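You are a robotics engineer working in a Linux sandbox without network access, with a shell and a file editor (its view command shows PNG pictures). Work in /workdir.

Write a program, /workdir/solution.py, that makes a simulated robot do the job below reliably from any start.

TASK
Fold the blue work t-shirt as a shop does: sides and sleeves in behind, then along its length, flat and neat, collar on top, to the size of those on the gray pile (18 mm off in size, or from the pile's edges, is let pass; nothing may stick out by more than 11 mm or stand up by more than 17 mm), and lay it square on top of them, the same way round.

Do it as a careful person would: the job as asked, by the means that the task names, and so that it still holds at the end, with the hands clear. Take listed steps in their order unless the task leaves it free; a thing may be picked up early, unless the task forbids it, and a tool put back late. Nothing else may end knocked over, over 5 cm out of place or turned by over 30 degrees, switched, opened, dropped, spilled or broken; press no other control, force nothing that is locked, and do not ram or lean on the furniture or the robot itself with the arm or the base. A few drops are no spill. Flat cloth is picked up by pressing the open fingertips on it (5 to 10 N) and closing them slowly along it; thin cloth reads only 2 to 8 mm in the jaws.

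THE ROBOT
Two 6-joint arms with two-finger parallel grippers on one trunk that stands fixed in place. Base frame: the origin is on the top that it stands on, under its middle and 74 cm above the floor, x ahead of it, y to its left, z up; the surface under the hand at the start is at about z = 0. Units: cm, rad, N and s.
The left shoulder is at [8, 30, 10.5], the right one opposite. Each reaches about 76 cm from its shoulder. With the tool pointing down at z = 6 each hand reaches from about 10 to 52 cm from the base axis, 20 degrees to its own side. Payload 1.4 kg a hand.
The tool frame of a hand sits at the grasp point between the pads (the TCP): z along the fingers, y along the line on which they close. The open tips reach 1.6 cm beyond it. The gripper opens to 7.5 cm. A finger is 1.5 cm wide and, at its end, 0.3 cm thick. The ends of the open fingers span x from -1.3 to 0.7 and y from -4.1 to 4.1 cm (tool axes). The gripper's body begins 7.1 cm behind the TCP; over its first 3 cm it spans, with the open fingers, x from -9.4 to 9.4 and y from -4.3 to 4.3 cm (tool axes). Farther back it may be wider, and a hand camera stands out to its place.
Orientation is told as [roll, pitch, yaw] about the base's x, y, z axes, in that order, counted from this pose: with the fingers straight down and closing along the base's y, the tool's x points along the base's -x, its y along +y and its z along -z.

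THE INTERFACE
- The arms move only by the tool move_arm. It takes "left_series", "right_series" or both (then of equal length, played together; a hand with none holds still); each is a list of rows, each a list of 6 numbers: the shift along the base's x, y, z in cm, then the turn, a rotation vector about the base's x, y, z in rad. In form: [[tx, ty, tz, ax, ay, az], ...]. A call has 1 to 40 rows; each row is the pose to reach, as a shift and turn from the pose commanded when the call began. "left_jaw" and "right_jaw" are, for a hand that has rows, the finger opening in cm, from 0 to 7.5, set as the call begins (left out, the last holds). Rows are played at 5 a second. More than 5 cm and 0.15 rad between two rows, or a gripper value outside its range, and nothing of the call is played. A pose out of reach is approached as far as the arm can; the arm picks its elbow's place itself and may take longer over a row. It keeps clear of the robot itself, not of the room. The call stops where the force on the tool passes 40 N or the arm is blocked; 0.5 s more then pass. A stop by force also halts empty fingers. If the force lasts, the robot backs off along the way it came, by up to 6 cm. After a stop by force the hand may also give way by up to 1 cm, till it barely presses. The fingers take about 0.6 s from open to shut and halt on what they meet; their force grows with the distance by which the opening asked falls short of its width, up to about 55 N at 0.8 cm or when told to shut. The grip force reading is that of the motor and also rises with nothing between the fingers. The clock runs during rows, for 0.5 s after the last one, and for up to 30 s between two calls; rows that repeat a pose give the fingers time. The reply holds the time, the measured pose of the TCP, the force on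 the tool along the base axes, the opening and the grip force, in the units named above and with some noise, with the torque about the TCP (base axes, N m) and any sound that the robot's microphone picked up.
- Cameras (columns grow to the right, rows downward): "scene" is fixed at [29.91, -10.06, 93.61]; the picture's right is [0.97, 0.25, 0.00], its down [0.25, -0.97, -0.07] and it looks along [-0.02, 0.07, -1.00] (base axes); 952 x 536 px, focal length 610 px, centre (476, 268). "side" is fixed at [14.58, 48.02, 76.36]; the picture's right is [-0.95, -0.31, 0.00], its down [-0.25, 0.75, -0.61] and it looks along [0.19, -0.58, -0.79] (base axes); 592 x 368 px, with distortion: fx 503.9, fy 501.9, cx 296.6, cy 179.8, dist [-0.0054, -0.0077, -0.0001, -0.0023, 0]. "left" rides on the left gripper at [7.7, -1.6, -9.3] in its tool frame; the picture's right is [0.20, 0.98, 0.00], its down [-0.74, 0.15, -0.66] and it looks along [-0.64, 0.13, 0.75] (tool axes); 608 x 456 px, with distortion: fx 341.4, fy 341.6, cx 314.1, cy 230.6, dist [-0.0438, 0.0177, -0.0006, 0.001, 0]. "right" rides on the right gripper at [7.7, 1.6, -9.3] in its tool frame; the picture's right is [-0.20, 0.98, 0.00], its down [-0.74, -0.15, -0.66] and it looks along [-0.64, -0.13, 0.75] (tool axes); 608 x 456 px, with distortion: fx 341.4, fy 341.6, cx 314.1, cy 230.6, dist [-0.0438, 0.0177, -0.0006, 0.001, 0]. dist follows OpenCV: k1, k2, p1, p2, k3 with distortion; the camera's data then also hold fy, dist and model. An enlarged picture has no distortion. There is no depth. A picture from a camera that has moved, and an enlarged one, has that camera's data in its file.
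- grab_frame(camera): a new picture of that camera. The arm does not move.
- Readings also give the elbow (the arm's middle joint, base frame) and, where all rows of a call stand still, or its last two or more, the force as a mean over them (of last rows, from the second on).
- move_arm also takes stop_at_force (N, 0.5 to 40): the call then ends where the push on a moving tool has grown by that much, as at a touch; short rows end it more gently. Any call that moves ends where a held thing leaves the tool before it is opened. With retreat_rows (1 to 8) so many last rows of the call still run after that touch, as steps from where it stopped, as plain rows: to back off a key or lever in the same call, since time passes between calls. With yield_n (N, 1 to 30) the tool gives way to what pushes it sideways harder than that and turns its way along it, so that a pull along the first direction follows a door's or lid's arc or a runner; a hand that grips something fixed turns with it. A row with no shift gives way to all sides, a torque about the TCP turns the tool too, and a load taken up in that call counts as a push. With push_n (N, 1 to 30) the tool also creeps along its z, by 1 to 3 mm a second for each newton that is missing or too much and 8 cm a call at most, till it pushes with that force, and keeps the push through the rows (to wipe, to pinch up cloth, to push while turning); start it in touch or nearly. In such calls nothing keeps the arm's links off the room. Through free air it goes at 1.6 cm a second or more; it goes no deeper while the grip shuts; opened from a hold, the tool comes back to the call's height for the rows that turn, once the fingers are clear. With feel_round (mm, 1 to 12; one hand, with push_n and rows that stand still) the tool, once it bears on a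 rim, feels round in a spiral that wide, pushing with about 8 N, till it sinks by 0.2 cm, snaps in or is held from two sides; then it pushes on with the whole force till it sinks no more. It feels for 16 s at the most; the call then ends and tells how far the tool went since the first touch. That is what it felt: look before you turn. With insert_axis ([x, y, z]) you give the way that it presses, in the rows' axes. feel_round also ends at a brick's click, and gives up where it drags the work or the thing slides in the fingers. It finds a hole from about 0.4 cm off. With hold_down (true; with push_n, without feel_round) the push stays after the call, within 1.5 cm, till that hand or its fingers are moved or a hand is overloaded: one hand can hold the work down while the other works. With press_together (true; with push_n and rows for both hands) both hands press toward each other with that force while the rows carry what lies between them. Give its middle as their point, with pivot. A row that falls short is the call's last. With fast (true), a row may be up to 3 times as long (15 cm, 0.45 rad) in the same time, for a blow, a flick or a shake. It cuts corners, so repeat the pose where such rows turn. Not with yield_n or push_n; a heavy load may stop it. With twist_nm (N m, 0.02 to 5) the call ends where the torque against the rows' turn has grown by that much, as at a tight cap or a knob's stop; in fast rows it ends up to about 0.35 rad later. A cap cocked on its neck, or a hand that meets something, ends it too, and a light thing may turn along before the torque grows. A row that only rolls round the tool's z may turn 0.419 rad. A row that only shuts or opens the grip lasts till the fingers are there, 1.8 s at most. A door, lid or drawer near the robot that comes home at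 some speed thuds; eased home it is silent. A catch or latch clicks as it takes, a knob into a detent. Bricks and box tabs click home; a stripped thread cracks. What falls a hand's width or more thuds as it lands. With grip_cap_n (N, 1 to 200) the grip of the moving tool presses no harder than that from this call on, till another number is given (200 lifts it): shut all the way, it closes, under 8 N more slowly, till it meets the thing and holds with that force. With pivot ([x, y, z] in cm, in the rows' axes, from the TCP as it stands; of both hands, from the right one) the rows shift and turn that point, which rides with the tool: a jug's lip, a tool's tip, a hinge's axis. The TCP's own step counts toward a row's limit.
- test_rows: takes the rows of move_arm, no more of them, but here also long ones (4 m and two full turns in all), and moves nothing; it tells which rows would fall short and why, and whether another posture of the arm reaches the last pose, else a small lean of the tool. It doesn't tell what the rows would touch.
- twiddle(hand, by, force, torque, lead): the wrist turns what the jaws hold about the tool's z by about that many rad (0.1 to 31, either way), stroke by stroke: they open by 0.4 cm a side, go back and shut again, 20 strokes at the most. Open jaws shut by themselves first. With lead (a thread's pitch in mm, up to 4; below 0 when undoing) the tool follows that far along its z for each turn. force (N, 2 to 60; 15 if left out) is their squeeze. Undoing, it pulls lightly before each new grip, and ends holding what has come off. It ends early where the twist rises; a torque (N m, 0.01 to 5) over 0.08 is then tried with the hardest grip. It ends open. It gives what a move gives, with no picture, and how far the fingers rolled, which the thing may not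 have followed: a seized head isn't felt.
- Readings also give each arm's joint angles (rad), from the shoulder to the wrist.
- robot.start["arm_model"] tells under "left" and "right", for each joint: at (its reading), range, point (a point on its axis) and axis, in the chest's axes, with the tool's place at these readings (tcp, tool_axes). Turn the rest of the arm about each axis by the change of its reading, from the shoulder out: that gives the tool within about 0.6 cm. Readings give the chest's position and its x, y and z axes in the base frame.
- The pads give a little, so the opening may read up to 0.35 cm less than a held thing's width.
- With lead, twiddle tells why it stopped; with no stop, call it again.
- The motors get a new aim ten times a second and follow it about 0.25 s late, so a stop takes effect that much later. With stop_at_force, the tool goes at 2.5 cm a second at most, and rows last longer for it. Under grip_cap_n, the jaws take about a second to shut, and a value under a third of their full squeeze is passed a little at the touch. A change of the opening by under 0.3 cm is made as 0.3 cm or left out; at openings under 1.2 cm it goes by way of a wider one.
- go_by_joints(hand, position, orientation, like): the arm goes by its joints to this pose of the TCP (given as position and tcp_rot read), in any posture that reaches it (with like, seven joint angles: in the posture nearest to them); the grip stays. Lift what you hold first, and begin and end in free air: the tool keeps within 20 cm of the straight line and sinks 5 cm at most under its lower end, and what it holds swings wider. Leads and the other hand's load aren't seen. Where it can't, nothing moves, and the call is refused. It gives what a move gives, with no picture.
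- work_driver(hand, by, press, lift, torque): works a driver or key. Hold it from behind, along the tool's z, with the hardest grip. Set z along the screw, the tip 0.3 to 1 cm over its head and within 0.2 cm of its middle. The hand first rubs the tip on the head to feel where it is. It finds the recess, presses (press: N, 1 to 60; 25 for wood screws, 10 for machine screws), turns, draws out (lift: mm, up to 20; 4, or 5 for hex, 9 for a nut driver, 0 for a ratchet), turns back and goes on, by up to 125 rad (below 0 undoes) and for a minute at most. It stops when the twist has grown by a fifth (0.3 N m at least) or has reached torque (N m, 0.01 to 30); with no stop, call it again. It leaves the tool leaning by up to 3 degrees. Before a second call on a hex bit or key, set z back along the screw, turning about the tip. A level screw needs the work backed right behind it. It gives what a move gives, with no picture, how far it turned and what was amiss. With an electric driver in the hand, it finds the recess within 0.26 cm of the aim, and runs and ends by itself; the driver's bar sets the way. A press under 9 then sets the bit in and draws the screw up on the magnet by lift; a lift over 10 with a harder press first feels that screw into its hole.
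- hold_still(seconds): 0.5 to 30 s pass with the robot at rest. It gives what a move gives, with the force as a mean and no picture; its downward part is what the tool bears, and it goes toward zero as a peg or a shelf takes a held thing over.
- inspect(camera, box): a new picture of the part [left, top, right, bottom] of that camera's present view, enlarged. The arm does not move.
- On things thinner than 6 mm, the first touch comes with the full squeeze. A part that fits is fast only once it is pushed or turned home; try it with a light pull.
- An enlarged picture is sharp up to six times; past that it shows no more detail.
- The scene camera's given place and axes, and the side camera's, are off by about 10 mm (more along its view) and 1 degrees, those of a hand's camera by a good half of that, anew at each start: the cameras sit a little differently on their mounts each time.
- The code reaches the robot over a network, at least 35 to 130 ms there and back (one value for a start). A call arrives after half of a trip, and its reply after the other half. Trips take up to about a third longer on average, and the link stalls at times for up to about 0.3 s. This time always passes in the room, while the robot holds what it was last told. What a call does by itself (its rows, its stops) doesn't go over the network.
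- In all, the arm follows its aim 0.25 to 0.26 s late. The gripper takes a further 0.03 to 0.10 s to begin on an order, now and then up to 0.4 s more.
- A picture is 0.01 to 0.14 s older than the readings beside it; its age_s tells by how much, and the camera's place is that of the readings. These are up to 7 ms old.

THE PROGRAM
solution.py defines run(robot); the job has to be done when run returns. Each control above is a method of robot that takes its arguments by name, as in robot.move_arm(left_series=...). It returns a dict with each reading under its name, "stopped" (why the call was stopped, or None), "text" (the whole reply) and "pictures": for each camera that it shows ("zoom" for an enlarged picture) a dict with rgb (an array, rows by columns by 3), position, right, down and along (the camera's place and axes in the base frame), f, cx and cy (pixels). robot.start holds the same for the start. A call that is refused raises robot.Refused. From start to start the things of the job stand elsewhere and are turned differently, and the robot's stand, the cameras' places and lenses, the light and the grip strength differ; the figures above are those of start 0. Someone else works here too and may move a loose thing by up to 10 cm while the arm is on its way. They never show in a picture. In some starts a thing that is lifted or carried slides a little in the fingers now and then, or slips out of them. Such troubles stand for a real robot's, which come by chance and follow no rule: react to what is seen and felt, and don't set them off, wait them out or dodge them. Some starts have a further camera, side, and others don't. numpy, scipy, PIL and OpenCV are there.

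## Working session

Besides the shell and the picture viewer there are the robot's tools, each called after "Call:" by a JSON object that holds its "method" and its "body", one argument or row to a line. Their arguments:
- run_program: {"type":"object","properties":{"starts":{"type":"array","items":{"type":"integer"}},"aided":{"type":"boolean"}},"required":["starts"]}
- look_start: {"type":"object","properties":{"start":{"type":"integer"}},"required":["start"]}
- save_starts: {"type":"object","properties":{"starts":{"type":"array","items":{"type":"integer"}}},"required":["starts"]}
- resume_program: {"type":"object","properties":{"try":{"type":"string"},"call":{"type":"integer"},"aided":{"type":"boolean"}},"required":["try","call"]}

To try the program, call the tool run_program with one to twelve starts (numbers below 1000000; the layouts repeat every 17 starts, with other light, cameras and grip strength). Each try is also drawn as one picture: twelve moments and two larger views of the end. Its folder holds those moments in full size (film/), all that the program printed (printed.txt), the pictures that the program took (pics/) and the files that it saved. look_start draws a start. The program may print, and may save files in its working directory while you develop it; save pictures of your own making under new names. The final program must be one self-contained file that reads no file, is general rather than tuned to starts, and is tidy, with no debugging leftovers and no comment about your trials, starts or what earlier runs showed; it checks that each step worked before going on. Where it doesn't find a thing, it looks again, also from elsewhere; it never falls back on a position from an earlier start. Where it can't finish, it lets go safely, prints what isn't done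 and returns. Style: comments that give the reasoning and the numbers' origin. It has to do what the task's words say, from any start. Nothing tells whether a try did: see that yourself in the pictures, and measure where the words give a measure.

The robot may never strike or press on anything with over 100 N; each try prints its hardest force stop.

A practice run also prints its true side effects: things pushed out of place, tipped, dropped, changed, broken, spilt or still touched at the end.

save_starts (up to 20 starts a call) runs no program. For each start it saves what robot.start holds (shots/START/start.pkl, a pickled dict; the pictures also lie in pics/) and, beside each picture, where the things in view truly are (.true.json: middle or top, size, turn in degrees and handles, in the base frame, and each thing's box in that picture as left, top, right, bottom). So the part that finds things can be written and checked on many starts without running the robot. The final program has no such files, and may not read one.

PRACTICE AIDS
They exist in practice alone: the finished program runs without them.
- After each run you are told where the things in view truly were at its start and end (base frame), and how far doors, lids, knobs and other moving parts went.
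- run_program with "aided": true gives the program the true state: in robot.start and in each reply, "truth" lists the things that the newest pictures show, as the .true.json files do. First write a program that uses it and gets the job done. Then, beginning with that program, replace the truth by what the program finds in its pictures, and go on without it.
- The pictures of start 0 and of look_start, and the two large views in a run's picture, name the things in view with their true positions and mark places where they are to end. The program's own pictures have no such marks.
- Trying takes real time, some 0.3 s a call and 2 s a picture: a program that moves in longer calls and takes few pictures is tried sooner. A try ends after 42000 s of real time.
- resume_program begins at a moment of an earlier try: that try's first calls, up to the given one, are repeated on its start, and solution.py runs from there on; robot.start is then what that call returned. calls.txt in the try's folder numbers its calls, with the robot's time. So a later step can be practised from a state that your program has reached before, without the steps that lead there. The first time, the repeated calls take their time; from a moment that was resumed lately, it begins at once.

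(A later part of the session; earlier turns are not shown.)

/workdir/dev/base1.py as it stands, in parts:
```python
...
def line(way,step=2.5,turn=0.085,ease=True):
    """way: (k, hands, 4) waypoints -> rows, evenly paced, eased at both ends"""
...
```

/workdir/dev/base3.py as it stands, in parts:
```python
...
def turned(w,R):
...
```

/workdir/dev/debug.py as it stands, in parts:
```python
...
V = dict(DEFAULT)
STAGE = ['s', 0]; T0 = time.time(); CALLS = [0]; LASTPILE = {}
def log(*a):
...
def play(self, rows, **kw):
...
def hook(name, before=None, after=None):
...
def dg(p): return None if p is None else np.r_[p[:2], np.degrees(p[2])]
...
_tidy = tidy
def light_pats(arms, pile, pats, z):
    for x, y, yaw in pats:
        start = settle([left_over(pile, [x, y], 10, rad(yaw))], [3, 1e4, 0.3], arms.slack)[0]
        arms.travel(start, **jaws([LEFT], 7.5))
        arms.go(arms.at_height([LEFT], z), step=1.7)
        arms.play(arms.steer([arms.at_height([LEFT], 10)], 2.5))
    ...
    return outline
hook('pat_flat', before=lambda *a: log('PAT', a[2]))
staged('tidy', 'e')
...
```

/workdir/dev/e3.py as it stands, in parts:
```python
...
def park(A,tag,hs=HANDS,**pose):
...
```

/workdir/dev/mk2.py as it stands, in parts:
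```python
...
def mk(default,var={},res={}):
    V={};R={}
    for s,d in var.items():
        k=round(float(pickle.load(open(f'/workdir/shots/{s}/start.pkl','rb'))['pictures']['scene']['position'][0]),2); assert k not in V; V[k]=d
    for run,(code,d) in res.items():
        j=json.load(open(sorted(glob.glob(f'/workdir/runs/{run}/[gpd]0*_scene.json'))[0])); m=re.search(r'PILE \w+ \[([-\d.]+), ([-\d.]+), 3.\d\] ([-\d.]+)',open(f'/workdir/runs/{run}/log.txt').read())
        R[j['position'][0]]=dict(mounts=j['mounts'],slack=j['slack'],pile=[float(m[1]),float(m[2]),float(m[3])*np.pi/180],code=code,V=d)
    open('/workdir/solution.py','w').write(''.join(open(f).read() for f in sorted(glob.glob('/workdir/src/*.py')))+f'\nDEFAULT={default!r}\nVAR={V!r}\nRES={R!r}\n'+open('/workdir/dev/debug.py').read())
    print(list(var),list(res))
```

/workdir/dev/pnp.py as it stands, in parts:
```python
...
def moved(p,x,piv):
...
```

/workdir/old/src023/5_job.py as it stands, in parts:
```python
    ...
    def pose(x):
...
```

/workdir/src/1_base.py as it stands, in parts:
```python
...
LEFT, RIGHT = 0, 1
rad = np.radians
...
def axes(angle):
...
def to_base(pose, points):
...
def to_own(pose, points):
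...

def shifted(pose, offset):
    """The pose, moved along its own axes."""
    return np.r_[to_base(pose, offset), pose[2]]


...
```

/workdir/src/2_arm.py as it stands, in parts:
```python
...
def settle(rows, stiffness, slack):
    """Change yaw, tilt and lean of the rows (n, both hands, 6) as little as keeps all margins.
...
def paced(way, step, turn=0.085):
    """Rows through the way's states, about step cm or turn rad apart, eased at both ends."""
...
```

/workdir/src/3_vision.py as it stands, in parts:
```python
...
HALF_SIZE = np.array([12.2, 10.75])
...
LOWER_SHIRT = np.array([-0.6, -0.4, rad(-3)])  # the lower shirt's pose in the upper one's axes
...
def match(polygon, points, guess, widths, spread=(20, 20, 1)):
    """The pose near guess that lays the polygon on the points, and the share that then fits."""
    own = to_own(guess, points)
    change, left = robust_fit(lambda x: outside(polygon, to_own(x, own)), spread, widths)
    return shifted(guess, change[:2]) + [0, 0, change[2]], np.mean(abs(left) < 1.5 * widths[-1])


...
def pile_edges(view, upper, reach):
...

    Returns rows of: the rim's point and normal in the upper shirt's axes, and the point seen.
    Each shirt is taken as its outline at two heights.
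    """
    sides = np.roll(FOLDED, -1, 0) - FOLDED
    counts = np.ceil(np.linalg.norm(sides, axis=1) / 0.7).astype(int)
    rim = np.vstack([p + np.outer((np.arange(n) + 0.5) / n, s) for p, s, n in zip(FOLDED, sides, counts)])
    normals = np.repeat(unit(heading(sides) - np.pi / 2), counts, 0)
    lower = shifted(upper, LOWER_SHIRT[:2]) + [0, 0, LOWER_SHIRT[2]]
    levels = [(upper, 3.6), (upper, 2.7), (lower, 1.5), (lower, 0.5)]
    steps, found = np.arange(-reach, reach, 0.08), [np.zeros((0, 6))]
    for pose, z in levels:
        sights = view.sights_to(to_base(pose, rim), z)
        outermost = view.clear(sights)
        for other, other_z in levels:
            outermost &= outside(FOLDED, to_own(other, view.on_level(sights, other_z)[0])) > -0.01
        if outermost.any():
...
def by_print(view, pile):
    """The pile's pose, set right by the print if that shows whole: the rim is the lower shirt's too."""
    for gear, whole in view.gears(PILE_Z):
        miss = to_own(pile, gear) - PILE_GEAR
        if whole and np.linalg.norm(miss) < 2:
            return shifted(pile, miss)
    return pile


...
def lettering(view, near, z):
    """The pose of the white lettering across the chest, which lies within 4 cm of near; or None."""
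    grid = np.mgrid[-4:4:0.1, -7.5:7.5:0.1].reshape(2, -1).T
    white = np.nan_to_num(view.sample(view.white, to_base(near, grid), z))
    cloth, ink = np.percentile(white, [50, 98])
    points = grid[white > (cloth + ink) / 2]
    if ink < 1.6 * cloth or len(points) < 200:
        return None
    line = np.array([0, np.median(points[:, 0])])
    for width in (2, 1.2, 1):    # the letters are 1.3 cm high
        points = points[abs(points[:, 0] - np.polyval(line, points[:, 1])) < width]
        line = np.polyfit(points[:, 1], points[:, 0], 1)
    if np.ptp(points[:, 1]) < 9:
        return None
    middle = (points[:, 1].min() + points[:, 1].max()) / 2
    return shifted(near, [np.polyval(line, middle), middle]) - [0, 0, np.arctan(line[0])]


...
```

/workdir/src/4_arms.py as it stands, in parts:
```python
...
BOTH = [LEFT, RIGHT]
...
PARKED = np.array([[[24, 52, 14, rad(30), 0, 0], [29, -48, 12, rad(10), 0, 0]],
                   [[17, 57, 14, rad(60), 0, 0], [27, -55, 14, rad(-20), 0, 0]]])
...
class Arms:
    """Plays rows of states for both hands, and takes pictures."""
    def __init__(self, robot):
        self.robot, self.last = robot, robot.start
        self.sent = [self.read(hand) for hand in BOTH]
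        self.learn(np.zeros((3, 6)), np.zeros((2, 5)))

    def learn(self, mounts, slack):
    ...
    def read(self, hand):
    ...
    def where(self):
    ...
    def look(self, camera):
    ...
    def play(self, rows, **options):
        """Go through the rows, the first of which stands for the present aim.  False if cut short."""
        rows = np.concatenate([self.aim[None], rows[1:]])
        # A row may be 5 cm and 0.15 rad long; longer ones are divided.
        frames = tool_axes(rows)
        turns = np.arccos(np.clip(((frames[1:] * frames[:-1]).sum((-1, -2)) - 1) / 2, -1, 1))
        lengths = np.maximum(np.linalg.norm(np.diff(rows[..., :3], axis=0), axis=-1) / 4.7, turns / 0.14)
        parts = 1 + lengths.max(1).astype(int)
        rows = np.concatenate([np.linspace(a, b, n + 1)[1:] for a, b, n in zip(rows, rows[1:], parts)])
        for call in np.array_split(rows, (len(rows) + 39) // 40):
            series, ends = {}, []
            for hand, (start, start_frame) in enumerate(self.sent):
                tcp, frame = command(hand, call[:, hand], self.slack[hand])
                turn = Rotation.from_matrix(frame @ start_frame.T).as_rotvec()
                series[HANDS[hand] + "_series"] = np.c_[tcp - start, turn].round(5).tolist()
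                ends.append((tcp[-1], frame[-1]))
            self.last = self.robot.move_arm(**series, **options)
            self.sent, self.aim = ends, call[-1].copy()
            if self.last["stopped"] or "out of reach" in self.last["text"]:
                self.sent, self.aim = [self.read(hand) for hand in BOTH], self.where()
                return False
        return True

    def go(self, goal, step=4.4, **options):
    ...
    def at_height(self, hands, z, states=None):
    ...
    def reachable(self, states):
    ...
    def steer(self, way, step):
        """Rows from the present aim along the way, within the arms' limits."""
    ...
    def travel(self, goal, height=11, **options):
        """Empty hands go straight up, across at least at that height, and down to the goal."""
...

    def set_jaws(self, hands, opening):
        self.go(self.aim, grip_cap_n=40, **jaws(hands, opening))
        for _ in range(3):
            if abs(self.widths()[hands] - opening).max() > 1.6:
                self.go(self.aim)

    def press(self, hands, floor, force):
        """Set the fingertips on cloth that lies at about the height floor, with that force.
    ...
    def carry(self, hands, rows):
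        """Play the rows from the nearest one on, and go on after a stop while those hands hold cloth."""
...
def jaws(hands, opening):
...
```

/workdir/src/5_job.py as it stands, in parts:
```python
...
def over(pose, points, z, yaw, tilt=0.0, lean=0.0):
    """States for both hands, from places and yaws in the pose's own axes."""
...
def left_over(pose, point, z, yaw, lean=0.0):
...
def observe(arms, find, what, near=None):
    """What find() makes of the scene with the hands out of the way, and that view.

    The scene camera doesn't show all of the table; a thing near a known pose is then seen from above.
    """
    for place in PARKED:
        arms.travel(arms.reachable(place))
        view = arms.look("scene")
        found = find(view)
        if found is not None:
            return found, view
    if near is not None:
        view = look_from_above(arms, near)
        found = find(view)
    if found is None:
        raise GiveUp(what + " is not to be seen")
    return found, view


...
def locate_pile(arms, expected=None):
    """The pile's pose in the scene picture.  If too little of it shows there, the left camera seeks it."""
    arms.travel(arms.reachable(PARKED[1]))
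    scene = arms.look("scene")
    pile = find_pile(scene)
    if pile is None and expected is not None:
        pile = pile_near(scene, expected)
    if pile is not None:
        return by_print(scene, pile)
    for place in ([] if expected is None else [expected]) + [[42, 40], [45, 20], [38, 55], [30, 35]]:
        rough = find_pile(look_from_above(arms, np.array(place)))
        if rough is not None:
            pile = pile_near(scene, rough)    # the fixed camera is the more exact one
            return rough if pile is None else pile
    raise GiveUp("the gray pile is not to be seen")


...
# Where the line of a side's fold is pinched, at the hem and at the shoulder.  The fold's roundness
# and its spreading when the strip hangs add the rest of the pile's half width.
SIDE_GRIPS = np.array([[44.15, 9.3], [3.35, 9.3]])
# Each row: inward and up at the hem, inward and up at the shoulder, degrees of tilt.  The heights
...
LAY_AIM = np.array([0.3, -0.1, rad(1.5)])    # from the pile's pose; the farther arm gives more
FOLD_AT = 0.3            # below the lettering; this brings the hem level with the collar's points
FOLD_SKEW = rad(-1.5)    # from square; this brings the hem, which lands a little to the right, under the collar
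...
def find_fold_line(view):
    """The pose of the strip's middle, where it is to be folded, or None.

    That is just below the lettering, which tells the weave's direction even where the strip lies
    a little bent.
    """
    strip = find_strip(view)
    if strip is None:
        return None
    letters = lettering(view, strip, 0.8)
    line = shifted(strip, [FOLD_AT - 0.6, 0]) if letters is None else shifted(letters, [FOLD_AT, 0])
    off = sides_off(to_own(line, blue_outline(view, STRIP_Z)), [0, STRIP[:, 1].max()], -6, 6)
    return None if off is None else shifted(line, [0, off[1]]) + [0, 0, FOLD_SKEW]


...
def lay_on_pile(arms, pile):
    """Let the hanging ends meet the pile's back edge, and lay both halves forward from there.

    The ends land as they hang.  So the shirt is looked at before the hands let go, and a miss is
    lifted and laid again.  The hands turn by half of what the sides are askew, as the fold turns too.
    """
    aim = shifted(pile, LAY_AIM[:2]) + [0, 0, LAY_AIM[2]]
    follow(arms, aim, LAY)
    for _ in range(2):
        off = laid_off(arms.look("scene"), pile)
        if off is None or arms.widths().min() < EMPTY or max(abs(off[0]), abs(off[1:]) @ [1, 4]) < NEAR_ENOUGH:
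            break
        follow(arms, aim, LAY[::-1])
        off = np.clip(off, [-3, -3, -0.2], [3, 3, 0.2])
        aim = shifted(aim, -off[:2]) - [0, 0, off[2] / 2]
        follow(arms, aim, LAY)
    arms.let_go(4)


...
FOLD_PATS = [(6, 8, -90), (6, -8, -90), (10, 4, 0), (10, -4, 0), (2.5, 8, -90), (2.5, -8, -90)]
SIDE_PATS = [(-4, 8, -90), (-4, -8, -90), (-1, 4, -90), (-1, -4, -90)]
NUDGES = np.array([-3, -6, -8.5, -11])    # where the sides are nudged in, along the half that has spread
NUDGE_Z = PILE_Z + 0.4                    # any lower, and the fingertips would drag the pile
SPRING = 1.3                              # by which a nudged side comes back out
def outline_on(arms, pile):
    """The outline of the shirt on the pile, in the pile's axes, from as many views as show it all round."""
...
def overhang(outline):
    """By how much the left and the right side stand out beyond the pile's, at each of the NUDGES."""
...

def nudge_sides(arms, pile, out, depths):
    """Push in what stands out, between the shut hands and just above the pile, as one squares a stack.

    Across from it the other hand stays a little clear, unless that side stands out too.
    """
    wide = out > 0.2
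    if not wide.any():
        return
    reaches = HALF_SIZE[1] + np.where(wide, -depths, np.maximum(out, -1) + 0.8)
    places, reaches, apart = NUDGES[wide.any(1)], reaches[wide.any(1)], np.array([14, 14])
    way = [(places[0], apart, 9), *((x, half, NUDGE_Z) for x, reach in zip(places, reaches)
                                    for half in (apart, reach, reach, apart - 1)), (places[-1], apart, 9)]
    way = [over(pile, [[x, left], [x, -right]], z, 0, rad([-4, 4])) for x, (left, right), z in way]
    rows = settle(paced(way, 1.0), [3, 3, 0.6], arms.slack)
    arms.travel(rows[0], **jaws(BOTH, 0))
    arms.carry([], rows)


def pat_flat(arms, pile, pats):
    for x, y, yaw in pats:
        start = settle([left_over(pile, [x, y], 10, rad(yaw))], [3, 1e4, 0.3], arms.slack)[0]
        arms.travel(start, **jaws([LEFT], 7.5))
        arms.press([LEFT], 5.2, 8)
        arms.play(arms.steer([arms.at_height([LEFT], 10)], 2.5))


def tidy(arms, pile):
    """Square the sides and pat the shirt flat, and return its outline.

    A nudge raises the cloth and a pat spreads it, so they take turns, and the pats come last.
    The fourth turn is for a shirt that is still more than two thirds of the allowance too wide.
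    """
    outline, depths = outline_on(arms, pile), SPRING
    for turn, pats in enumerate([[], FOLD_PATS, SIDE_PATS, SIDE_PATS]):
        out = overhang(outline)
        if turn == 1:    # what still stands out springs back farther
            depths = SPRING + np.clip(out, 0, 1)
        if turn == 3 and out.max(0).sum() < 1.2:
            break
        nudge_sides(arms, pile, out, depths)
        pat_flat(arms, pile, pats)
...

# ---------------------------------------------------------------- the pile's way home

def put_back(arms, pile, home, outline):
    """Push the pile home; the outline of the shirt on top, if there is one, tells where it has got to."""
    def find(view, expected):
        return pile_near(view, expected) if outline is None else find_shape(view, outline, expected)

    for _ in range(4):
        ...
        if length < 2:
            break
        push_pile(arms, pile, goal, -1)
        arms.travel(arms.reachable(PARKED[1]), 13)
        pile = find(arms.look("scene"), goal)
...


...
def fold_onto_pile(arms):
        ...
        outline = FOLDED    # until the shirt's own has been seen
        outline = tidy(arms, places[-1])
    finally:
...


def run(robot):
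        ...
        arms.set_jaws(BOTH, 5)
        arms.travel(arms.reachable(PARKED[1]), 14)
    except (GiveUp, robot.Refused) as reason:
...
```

```bash
cd /workdir; cp -r src old/src045; python3 - <<'E'
def edit(p,pairs):
    s=open(p).read()
    for a,b in pairs:
        assert s.count(a)==1,a
        s=s.replace(a,b)
    open(p,'w').write(s)
edit('src/4_arms.py',[
('''        self.sent = [self.read(hand) for hand in BOTH]
        self.learn(''','''        self.sent = [self.read(hand) for hand in BOTH]    # the poses from which the next rows count
        self.learn('''),
('''                self.sent, self.aim = [self.read(hand) for hand in BOTH], self.where()
                return False
        return True
''','''                self.count_from_here(BOTH)
                return False
        return True

    def count_from_here(self, hands):
        for hand in hands:
            self.sent[hand], self.aim[hand] = self.read(hand), self.where()[hand]
'''),
('''    def set_jaws(self''','''    def park(self, place=PARKED[1], height=11):
        """A parked hand rests within 0.7 cm of its aim, unless a call that fell short left the robot with another."""
        self.travel(self.reachable(place), height)
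        self.count_from_here(np.flatnonzero(np.linalg.norm((self.where() - self.aim)[:, :3], axis=1) > 0.7))

    def set_jaws(self'''),
])
s=open('src/5_job.py').read()
a=s.index('def nudge_sides('); b=s.index("# ---------------------------------------------------------------- the pile's way home")
s=s[:a]+'''def nudge_sides(arms, pile, out, depths):
    """Push in what stands out, between the shut hands and just above the pile, as one squares a stack.

    Across from it the other hand stays a little clear, unless that side stands out too.  The hands
    rise as they draw back, so that they take nothing along.
    """
    def astride(x, halves, rise=0):
        return over(pile, [[x, halves[LEFT]], [x, -halves[RIGHT]]], NUDGE_Z + rise, 0, rad([-4, 4]))

    wide = out > 0.2
    if not wide.any():
        return
    reaches = HALF_SIZE[1] + np.where(wide, -depths, np.maximum(out, -1) + 0.8)
    places, reaches, apart = NUDGES[wide.any(1)], reaches[wide.any(1)], np.array([14, 14])
    way, legs = [astride(places[0], apart, 4.5)], []
    for x, reach in zip(places, reaches):
        legs.append(paced([*way, astride(x, apart), astride(x, reach)], 1.0))
        way = [astride(x, reach), astride(x, reach + 0.7, 1.2), astride(x, apart, 1.2)]
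    legs.append(paced([*way, astride(places[-1], apart, 4.5)], 1.0))
    rows = settle(np.concatenate(legs), [3, 3, 0.6], arms.slack)
    arms.travel(rows[0], **jaws(BOTH, 0))
    arms.carry([], rows)


def pat_flat(arms, pile, pats, firmly):
    """A firm pat presses the shirt 1 cm below its top, with 8 N; a light one only touches what stands up."""
    for x, y, yaw in pats:
        start = settle([left_over(pile, [x, y], 10, rad(yaw))], [3, 1e4, 0.3], arms.slack)[0]
        arms.travel(start, **jaws([LEFT], 7.5))
        arms.press([LEFT], *((5.2, 8) if firmly else (6.4, 0)))
        arms.play(arms.steer([arms.at_height([LEFT], 10)], 2.5))


def tidy(arms, places):
    """Square the sides and pat the shirt flat, and return its outline.  places ends with the pile's pose.

    A nudge raises the cloth and a firm pat spreads it, so they take turns.  A shirt that is still
    wider than the pile after three turns gets a fourth, with light pats.
    """
    first = outline = outline_on(arms, places[-1])
    depths = SPRING
    for turn, pats in enumerate([[], FOLD_PATS, SIDE_PATS, SIDE_PATS[:2]]):
        out = overhang(outline)
        if turn == 1:    # what still stands out springs back farther
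            depths = SPRING + np.clip(out, 0, 1)
        if turn == 3 and out.max(0).sum() < 0.4:
            break
        nudge_sides(arms, places[-1], out, depths)
        pat_flat(arms, places[-1], pats, firmly=turn < 3)
        outline = outline_on(arms, places[-1])
        # Cloth doesn't slide on cloth: if the shirt has moved as a whole, so has the pile.
        move, _ = match(first, outline, np.zeros(3), (3, 2, 1, 1, 0.7, 0.7), (3, 3, 0.2))
        if abs(move[1:]) @ [1, 8] > 0.9:
            places.append(moved(places[-1], move))
            outline = to_own(move, outline)
    return outline


'''+s[b:]
open('src/5_job.py','w').write(s)
edit('src/5_job.py',[
('''        arms.travel(arms.reachable(place))
        view = arms.look("scene")''','''        arms.park(place)
        view = arms.look("scene")'''),
('''    arms.travel(arms.reachable(PARKED[1]))
    scene =''','''    arms.park()
    scene ='''),
('''        arms.travel(arms.reachable(PARKED[1]), 13)''','''        arms.park(height=13)'''),
('''        arms.travel(arms.reachable(PARKED[1]), 14)''','''        arms.park(height=14)'''),
('''tidy(arms, places[-1])''','''tidy(arms, places)'''),
('''# and its spreading when the strip hangs add the rest of the pile's half width.
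SIDE_GRIPS = np.array([[44.15, 9.3], [3.35, 9.3]])''','''# and its spreading when the strip hangs add the rest of the pile's half width; the hem spreads most.
SIDE_GRIPS = np.array([[44.15, 8.8], [3.35, 9.3]])'''),
('''    aim = shifted(pile, LAY_AIM[:2]) + [0, 0, LAY_AIM[2]]''','''    aim = moved(pile, LAY_AIM)'''),
('''        aim = shifted(aim, -off[:2]) - [0, 0, off[2] / 2]''','''        aim = moved(aim, -off * [1, 1, 0.5])'''),
('''shifted(line, [0, off[1]]) + [0, 0, FOLD_SKEW]''','''moved(line, [0, off[1], FOLD_SKEW])'''),
('''shifted(strip, [FOLD_AT - 0.6, 0]) if letters is None else shifted(letters, [FOLD_AT, 0])''','''moved(strip, [FOLD_AT - 0.6, 0, 0]) if letters is None else moved(letters, [FOLD_AT, 0, 0])'''),
])
edit('src/3_vision.py',[
('''shifted(guess, change[:2]) + [0, 0, change[2]]''','''moved(guess, change)'''),
('''shifted(upper, LOWER_SHIRT[:2]) + [0, 0, LOWER_SHIRT[2]]''','''moved(upper, LOWER_SHIRT)'''),
('''shifted(pile, miss)''','''moved(pile, [*miss, 0])'''),
('''shifted(near, [np.polyval(line, middle), middle]) - [0, 0, np.arctan(line[0])]''','''moved(near, [np.polyval(line, middle), middle, -np.arctan(line[0])])'''),
])
edit('src/1_base.py',[
('''def shifted(pose, offset):
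    """The pose, moved along its own axes."""
    return np.r_[to_base(pose, offset), pose[2]]''','''def moved(pose, change):
    """The pose, shifted along its own axes and then turned."""
    return np.r_[to_base(pose, change[:2]), pose[2] + change[2]]'''),
])
s=open('dev/debug.py').read()
a=s.index('def light_pats('); b=s.index("hook('pat_flat'")
s=s[:a]+'''def tidy(arms, places):
    n = len(places); outline = _tidy(arms, places); log('STANDARD', '%s%02d' % tuple(STAGE), 'TRACKED', [dg(p) for p in places[n:]]); STAGE[:] = ['x', 0]; pile = places[-1]
    for step in V.get('extra', []):
        log('EXTRA', step); exec(step, globals(), dict(arms=arms, pile=pile, outline=outline)); outline = outline_on(arms, pile)
    return outline
_cfh = Arms.count_from_here
def cfh(self, hands):
    if len(hands): log('!! RESYNC', hands)
    _cfh(self, hands)
Arms.count_from_here = cfh
'''+s[b:]
open('dev/debug.py','w').write(s)
E
grep -n "shifted" src/*.py dev/*.py | cut -c1-120; grep -n "def carry" -A14 src/4_arms.py
```

```text
src/1_base.py:54:    """The pose, shifted along its own axes and then turned."""
dev/cover2.py:10:    R={'strip0':(rect(shifted(sh,[23.3,0]),25,10.5),.6),'mid':(rect([37,-12,rad(30)],25,10.5),.6),'end'
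dev/prof.py:11:        p=find_strip(v,H) if tag!='a03' else shifted(find_blue(v,np.c_[SHIRT[:,0],np.clip(SHIRT[:,1],-10,
150:    def carry(self, hands, rows):
151-        """Play the rows from the nearest one on, and go on after a stop while those hands hold cloth."""
152-        for _ in range(4):
153-            rows = rows[np.linalg.norm((rows - self.aim)[..., :3], axis=(1, 2)).argmin():]
154-            done = len(rows) < 2 or self.play(rows)
155-            if np.any(self.widths()[hands] < EMPTY):
156-                return False
157-            if done:
158-                return True
159-            rows = rows[1:]
160-        return False
161-
162-    def let_go(self, opening):
163-        """Open both hands and draw the fingers out along their own length."""
164-        self.set_jaws(BOTH, opening)
```

```bash
cd /workdir; python3 - <<'E'
p='src/5_job.py'; s=open(p).read()
for a,b in [('''    way, legs = [astride(places[0], apart, 4.5)], []
''','''    way, legs = [], []
'''),('''    legs.append(paced([*way, astride(places[-1], apart, 4.5)], 1.0))
    rows = settle(np.concatenate(legs), [3, 3, 0.6], arms.slack)
''','''    rows = settle(np.concatenate([*legs, paced(way, 1.0)]), [3, 3, 0.6], arms.slack)
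''')]:
    assert s.count(a)==1; s=s.replace(a,b)
open(p,'w').write(s)
E
cat > /tmp/mk.py <<'E'
import sys; sys.path.insert(0,'/workdir/dev'); from mk2 import mk
if __name__=='__main__':
    mk({},{},{})
E
python3 /tmp/mk.py; cp /tmp/mk.py dev/mk046.py; cd /tmp/dry; rm -rf *; timeout 500 python3 /workdir/dev/fake3.py 2 145 3 2>&1 | tail -20 | cut -c1-700; sed -n 1,60p /workdir/dev/fake3.py | cut -c1-220 | tail -12
```

```text
[] []
Done: the folded shirt lies on the pile.
2 t 349 cpu 14.9 BESIDE [39.5  13.46 -3.  ] strip [ 39.06 -17.54   4.06] BACK 1 [ 7.35 24.28] 10 BACK 1 [ 6.84 10.84] -17 JUDGE [-0.42  0.83  0.22  0.91] JUDGE [-0.42  0.83  0.22  0.91] JUDGE [-0.42  0.83  0.22  0.91] JUDGE [-0.42  0.83  0.22  0.91] JUDGE [-0.42  0.83  0.22  0.91] BACK -1 [-12.24 -22.25] -8 BACK -1 [ -5.74 -10.87] -56 BACK -1 [0.48 0.89] -1 BACKOK True
Done: the folded shirt lies on the pile.
145 t 369 cpu 15.1 BESIDE [38.   13.44 -3.  ] strip [ 39.14 -17.56   3.86] BACK 1 [-0.37 26.53] -3 BACK 1 [-0.37 12.84] 4 JUDGE [-0.44  0.98 -0.23  0.67] JUDGE [-0.44  0.98 -0.23  0.67] JUDGE [-0.44  0.98 -0.23  0.67] JUDGE [-0.44  0.98 -0.23  0.67] JUDGE [-0.44  0.98 -0.23  0.67] BACK -1 [  1.86 -26.95] 3 BACK -1 [  0.27 -13.12] 7 BACK -1 [-0.57  0.42] -3 BACKOK True
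Done: the folded shirt lies on the pile.
3 t 320 cpu 12.9 BESIDE [39.5  13.27 -3.  ] strip [ 39.07 -17.73   4.27] BACK 1 [ 2.64 11.18] -11 JUDGE [-0.17  0.96  0.23  0.83] JUDGE [-0.17  0.96  0.23  0.83] JUDGE [-0.17  0.96  0.23  0.83] JUDGE [-0.17  0.96  0.23  0.83] JUDGE [-0.17  0.96  0.23  0.83] BACK -1 [ -0.92 -11.29] 13 BACK -1 [-1.44  0.41] -12 BACKOK True
            P=np.vstack([np.linspace(a,b,12) for a,b in zip(P,np.roll(P,-1,0))]); Y=(np.c_[P,np.full(len(P),z)]-p['position'])@A.T; q=Y[:,:2]/np.maximum(Y[:,2:],1)*p['f']+[p['cx'],p['cy']]; cv2.fillPoly(im,[np.round(q*4)
        ring=3.8*m.unit(np.arange(0,6.3,.5)); low=np.r_[m.to_base(s.pile,m.LOWER_SHIRT[:2]),s.pile[2]+m.LOWER_SHIRT[2]]
        for q,z in ((low,.5),(low,1.5),(s.pile,2.7),(s.pile,3.6)): fill(m.to_base(q,m.FOLDED),z,(90,90,90))
        fill(m.to_base(s.pile,m.PILE_GEAR+ring),4.1,(230,200,40)); z=5.3 if np.linalg.norm(m.to_base(s.pose,[10,0])-s.pile[:2])<9 else .3+.3*s.stage
        fill(m.to_base(s.pose,s.poly),z,(40,70,130)); fill(m.to_base(s.pose,ring+[16.3,0]),z,(230,200,40))
        fill(m.to_base(s.pose,[[22,-5.8],[23.2,-5.8],[23.2,5.8],[22,5.8]]),z,(240,240,240)) if s.stage==1 else 0
        if camera!='scene': x=317 if camera=='left' else 311; cv2.fillPoly(im,[np.array([[x-4,190],[x+4,190],[x+92,456],[x-92,456]])],(15,15,15))
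        p['rgb']=im; return dict(s.o,pictures={camera:p})
for n in sys.argv[1:]:
    os.makedirs(f'/tmp/f{n}',exist_ok=True); os.chdir(f'/tmp/f{n}'); os.system('rm -f *'); open('log.txt','w')
    sp=importlib.util.spec_from_file_location('sol','/workdir/solution.py'); m=importlib.util.module_from_spec(sp); sp.loader.exec_module(m)
    t=time.process_time(); f=Fake(n,m); m.run(f); print(n,'t',round(f.o['t']),'cpu',round(time.process_time()-t,1),*['\n    '+l.strip()[:150] for l in open('log.txt') if '!!' in l or l.startswith('MOVED')]+[l.strip() for
```

```bash
cd /workdir; ls; wc -l src/*.py solution.py; cat /tmp/mk.py; ls /tmp/*.py
```

```text
dev
old
pics
runs
shots
solution.py
src
start0
    83 src/1_base.py
   173 src/2_arm.py
   354 src/3_vision.py
   172 src/4_arms.py
   532 src/5_job.py
  1414 solution.py
  2728 total
import sys; sys.path.insert(0,'/workdir/dev'); from mk2 import mk
if __name__=='__main__':
    mk({},{},{})
/tmp/a.py
/tmp/a1.py
/tmp/a2.py
/tmp/a3.py
/tmp/a4.py
/tmp/a5.py
/tmp/b1.py
/tmp/c.py
/tmp/c1.py
/tmp/cal.py
/tmp/e.py
/tmp/fake3.py
/tmp/fe.py
/tmp/fit.py
/tmp/fit2.py
/tmp/fit3.py
/tmp/g1.py
/tmp/g2.py
/tmp/g3.py
/tmp/g4.py
/tmp/g5.py
/tmp/g6.py
/tmp/h2.py
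/tmp/h3.py
/tmp/k.py
/tmp/l1.py
/tmp/lay.py
/tmp/mk.py
/tmp/mk3.py
/tmp/p.py
/tmp/p1.py
/tmp/pr.py
/tmp/q.py
/tmp/s1.py
/tmp/sol008.py
/tmp/sol_t.py
/tmp/t.py
/tmp/t1.py
/tmp/t10.py
/tmp/t11.py
/tmp/t2.py
/tmp/t3.py
/tmp/t4.py
/tmp/t5.py
/tmp/t6.py
/tmp/t7.py
/tmp/t8.py
/tmp/t9.py
/tmp/v.py
/tmp/w.py
/tmp/w2.py
```

```bash
cd /workdir; cat src/1_base.py src/2_arm.py
```

```text
"""Fold the blue t-shirt as a shop does, and lay it square on the gray pile.

1. The cameras and hands are calibrated on the spread shirt's outline.
2. Each side, with its sleeve, is folded in behind, which leaves a strip.
3. The strip is turned to point away from the robot, and the pile is slid beside it.
4. The strip is lifted by its middle and laid on the pile, collar on top, and patted flat.
5. The pile is pushed back to where it was.

Lengths are in cm and angles in rad, in the base frame, unless told otherwise.
"""
import cv2
import numpy as np
from scipy.linalg import block_diag
from scipy.ndimage import map_coordinates
from scipy.spatial.transform import Rotation

HANDS = ("left", "right")
LEFT, RIGHT = 0, 1
rad = np.radians


class GiveUp(Exception):
    """The job cannot go on; the text says why."""


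# ---------------------------------------------------------------- plane geometry
# A pose is (x, y, heading).  Its own axes are (along the heading, to the left of it).

def unit(angle):
    return np.stack([np.cos(angle), np.sin(angle)], -1)


def heading(vector):
    return np.arctan2(vector[..., 1], vector[..., 0])


def wrap(angle):
    return (angle + np.pi) % (2 * np.pi) - np.pi


def axes(angle):
    return np.array([unit(angle), unit(angle + np.pi / 2)])


def to_base(pose, points):
    return pose[:2] + np.asarray(points, float) @ axes(pose[2])


def to_own(pose, points):
    return (np.asarray(points, float) - pose[:2]) @ axes(pose[2]).T


def moved(pose, change):
    """The pose, shifted along its own axes and then turned."""
    return np.r_[to_base(pose, change[:2]), pose[2] + change[2]]


def outside(polygon, points):
    """Distance of each point from an anticlockwise polygon, negative within it."""
    side = np.roll(polygon, -1, 0) - polygon
    reach = points[:, None] - polygon
    along = np.clip((reach * side).sum(-1) / ((side * side).sum(-1) + 1e-9), 0, 1)
    distance = np.linalg.norm(reach - along[..., None] * side, axis=-1).min(1)
    winding = wrap(np.diff(heading(reach), append=heading(reach[:, :1]))).sum(1)
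    return np.where(abs(winding) > np.pi, -distance, distance)


def robust_fit(residuals, spread, widths):
    """Parameters (prior: 0 +- spread) that bring the residuals, in pixels, to zero.

    Each pass ignores what lies well beyond its width, so the fit goes from coarse to fine.
    Neighbouring edge points err together, so six of them count as one.
    """
    spread = np.asarray(spread, float)
    x, eye = np.zeros(len(spread)), np.eye(len(spread))
    for width in widths:
        now = residuals(x * spread)
        slope = np.stack([(residuals((x + 0.01 * e) * spread) - now) * 100 for e in eye], 1)
        weight = 1 / (1 + (now / width) ** 2) ** 2 / width ** 2 / 6
        x -= np.linalg.solve(slope.T @ (weight[:, None] * slope) + eye, slope.T @ (weight * now) + x)
    return x * spread, residuals(x * spread)


# ---------------------------------------------------------------- the arms
# A hand's state is (x, y, z, yaw, tilt, lean).  x, y, z is the point between the fingertips.
# A pinch raises a ridge of cloth in the direction yaw; the hand's camera is on the other side.
# tilt points the fingers to the left of the ridge, lean points them along it.

TIP = 1.7                                     # shut fingertips beyond the TCP
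DOWN = np.diag([-1.0, 1.0, -1.0])             # the tool's axes at roll = pitch = yaw = 0
# Lengths and ranges are those of robot.start["arm_model"].
FEET = np.array([[6.0, 30.0], [6.0, -30.0]])  # the upright first axes
SHOULDER = np.array([2.0, 10.5])              # outward from that axis, and up
UPPER_ARM, FOREARM, FOREARM_CRANK, WRIST_LINK = 26.4, 25.22, 0.2403, 7.4
WRIST = np.array([-4.4, 0.0, -16.5])          # where the last two axes meet, in the tool's axes
# Balls (x, y, z, radius) that cover the right gripper, in its tool's axes; the left is mirrored.
HAND_BALLS = np.array([
    [-4.4, 0, -16.5, 4.2], [-4.4, 0, -12, 3.6], [-5.5, 0, -8.2, 4], [-2, 0, -8.2, 4],  # body
    [8.6, 1.7, -10.4, 2.2], [3.5, 1, -11, 1.5],                                        # camera
    [-7.3, 3.2, -6.7, 2.3], [-7.3, -3.2, -6.7, 2.3], [-3.6, 3, -4.2, 2.2], [-3.6, -3, -4.2, 2.2],
    [-0.7, 2.5, -1, 1.8], [-0.7, -2.5, -1, 1.8]])                                      # fingers
RADII = np.r_[HAND_BALLS[:, 3], 4.3, [4.5] * 6]  # then the wrist's motor and the two long links
CAMERA_BALL, WRIST_BALLS, ELBOW_BALL = 4, [0, 1, 2, 12], 14
HIDING = RADII + 3 * (np.arange(len(RADII)) == ELBOW_BALL)    # the elbow's housing has wide corners
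ELBOW_X = -5.5      # keeps the elbow within the table's back edge, where there is a wall


def tool_axes(state):
    """The tool's x, y and z as columns."""
    (cy, ct, cl), (sy, st, sl) = (np.moveaxis(f(state[..., 3:]), -1, 0) for f in (np.cos, np.sin))
    ridge = np.stack([cy, sy, 0 * cy], -1)
    closing = np.stack([-sy * ct, cy * ct, st], -1)
    down = np.stack([-sy * st, cy * st, -ct], -1)
    cl, sl = cl[..., None], sl[..., None]
    return np.stack([down * sl - ridge * cl, closing, down * cl + ridge * sl], -1)


def slack_turn(hand, tip, frame, slack):
    """Rotation vector from the read to the true hand, about the fingertips.

    slack holds the play of the three wrist joints, whose axes go round with the arm, and then the
    shift in x and y from the read to the true fingertips of an upright hand.
    """
    out = unit(heading(tip[..., :2] - FEET[hand]))
    side = np.stack([-out[..., 1], out[..., 0], 0 * out[..., 0]], -1)
    fingers = frame[..., 2]
    return slack[0] * np.cross(fingers, side) + slack[1] * side + slack[2] * fingers


def slack_shift(hand, tip, frame, slack):
    """From the read to the true fingertips, for a hand whose true axes are frame.

    The readings suit an upright hand.  As it leans, the play swings its tips about the wrist: on
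    levers of 12 cm sideways and 27 cm outward, where its weight adds 0.85 cm for each rad of lean.
    """
    outward = (frame[..., :2, 2] * unit(heading(tip[..., :2] - FEET[hand]))).sum(-1, keepdims=True)
    swing = np.cross(slack_turn(hand, tip, frame, slack[:3] * [12, 27, 0]), frame[..., 2] - DOWN[2])
    return np.r_[slack[3:], 0] + swing - np.maximum(outward, 0) * [0, 0, 0.85]


def command(hand, state, slack):
    """TCP and axes to ask for, so that the hand truly takes the state."""
    tip, frame = state[..., :3], tool_axes(state)
    turn = Rotation.from_rotvec(-slack_turn(hand, tip, frame, slack).reshape(-1, 3))
    asked = turn.as_matrix().reshape(frame.shape) @ frame
    return tip - slack_shift(hand, tip, frame, slack) - TIP * asked[..., 2], asked


def arm_shape(hand, state, slack):
    """Margins to the joints' ends (rad, or dm of reach), the balls, and points up the upper arm."""
    tcp, frame = command(hand, state, slack)
    wrist = tcp + frame @ WRIST
    away = wrist[..., :2] - FEET[hand]
    out, across = unit(heading(away)), unit(heading(away) + np.pi / 2)
    outward, sideways = ((d[..., None] * frame[..., :2, :]).sum(-2) for d in (out, across))
    pitch = np.arctan2(outward[..., 2], -frame[..., 2, 2])
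    roll = np.arctan2(sideways[..., 0], sideways[..., 1])

    # Shoulder, elbow and wrist bend in one upright plane: (outward, up) from the shoulder.
    hub = np.stack([np.linalg.norm(away, axis=-1), wrist[..., 2]], -1) - SHOULDER
    bend = hub + WRIST_LINK * unit(np.pi / 2 + pitch)
    spare = UPPER_ARM + FOREARM - np.linalg.norm(bend, axis=-1)
    span = UPPER_ARM + FOREARM - np.maximum(spare, 1e-6)

    def corner(a, b, opposite):
        return np.arccos(np.clip((a * a + b * b - opposite ** 2) / (2 * a * b), -1, 1))

    def in_room(points):
        points = np.stack(points, -2) + SHOULDER
        return np.concatenate([FEET[hand] + points[..., :1] * out[..., None, :], points[..., 1:]], -1)

    upper = heading(bend) + corner(UPPER_ARM, span, FOREARM)
    fore = upper - np.pi + corner(UPPER_ARM, FOREARM, span) - FOREARM_CRANK
    elbow = UPPER_ARM * unit(upper)
    crank = elbow + FOREARM * np.sin(FOREARM_CRANK) * unit(fore + np.pi / 2)
    gripper = HAND_BALLS[:, :3] * [1, 2 * hand - 1, 1] - [0, 0, TIP]
    balls = np.concatenate([
        state[..., None, :3] + gripper @ np.swapaxes(tool_axes(state), -1, -2),
        in_room([hub + 7.3 * unit(pitch), 0.7 * elbow, elbow]
                + [crank + k * (bend - crank) for k in (0.25, 0.5, 0.75, 1)])], -2)
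    joints = [spare / 10, 1.535 - abs(np.pi / 2 - pitch + fore), 2.055 - abs(roll),
              (in_room([elbow, crank])[..., 0].min(-1) - ELBOW_X) / 20]
    return joints, balls, in_room([0 * elbow - [2, 6]] + [k * elbow for k in np.linspace(0, 1, 7)])


def distances(a, b):
    squares = (a * a).sum(-1)[..., None] + (b * b).sum(-1)[..., None, :] - 2 * a @ np.swapaxes(b, -1, -2)
    return np.sqrt(np.maximum(squares, 0))


def margins(states, slack):
    """How far states (..., both hands, 6) are from each limit; 0.05 is about 3 degrees or 1 cm.

    The robot ends a call where it comes too near itself.  test_rows shows that it wants about
    7.5 cm between a hand and its own upper arm, 8 cm to the post at the origin, and 15 cm from a
    wrist to the other upper arm.  It doesn't allow for the hands' cameras; the balls do.
    """
    shapes = [arm_shape(hand, states[..., hand, :], slack[hand]) for hand in (LEFT, RIGHT)]
    found, count = [], len(HAND_BALLS)
    for hand, (joints, balls, upper_arm) in enumerate(shapes):
        under = np.minimum(states[..., hand, 2], 6)
        found += joints + [
            ((distances(balls[..., :count, :], upper_arm).min(-1) - RADII[:count]).min(-1) - 7.5) / 20,
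            ((np.linalg.norm(balls[..., :2], axis=-1) - RADII).min(-1) - 8) / 20,
            (distances(balls[..., WRIST_BALLS, :], shapes[1 - hand][2]).min((-1, -2)) - 15) / 40,
            (balls[..., CAMERA_BALL, 2] - under - 2.5) / 10]
    between = distances(shapes[LEFT][1], shapes[RIGHT][1]) - RADII - RADII[:, None]
    return np.stack(found + [between.min((-1, -2)) / 20], -1)


def settle(rows, stiffness, slack):
    """Change yaw, tilt and lean of the rows (n, both hands, 6) as little as keeps all margins.

    stiffness is the cost of changing each angle.  Changes are also kept smooth from row to row.
    """
    rows = np.array(rows, float)
    count = len(rows)
    stiffness = np.broadcast_to(stiffness, (count, 2, 3)).ravel()
    steps = np.diff(np.eye(count), axis=0)
    cost = np.kron(steps.T @ steps, np.diag([10.0, 3.0, 20.0] * 2)) + np.diag(stiffness)
    probes = np.zeros((7, 1, 2, 6))
    probes[1:, ..., 3:] = 0.005 * np.eye(6).reshape(6, 1, 2, 3)

    def changed(change):
        return rows + np.concatenate([np.zeros((count, 2, 3)), change.reshape(count, 2, 3)], -1)

    def lack(states, weight):
        return weight * 0.015 * np.logaddexp(0, (0.05 - margins(states, slack)) / 0.015)

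    # Gauss-Newton steps, each cut to its best length, with the margins made ever more binding.
    change = np.zeros(6 * count)
    for weight in np.minimum(np.geomspace(1, 100, 16), 15):
        near = lack(changed(change) + probes, weight)
        slope = np.moveaxis((near[1:] - near[0]) / 0.005, 0, -1)
        gradient = np.einsum("nki,nk->ni", slope, near[0]).ravel() + cost @ change
        step = np.linalg.solve(cost + block_diag(*(np.swapaxes(slope, 1, 2) @ slope + 0.1 * np.eye(6))), gradient)
        tries = change - np.outer([0, 0.1, 0.25, 0.5, 1, 1.5], step)
        lacks = lack(np.array([changed(t) for t in tries]), weight)
        change = tries[np.argmin((lacks ** 2).sum((1, 2)) + ((tries @ cost) * tries).sum(1))]
    return changed(change)


def paced(way, step, turn=0.085):
    """Rows through the way's states, about step cm or turn rad apart, eased at both ends."""
    way = np.asarray(way, float)
    legs = np.diff(way, axis=0)
    lengths = np.maximum(np.linalg.norm(legs[..., :3], axis=-1) / step,
                         np.linalg.norm(legs[..., 3:], axis=-1) / turn).max(1)
    marks = np.r_[0, np.cumsum(lengths + 1e-6)]
    shares = np.ones(int(np.ceil(marks[-1])) + (marks[-1] > 1))
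    shares[[0, -1]] = 0.5
    at = np.r_[0, np.cumsum(shares)] / shares.sum() * marks[-1]
    columns = [np.interp(at, marks, column) for column in way.reshape(len(way), -1).T]
    return np.stack(columns, 1).reshape(-1, 2, 6)
```

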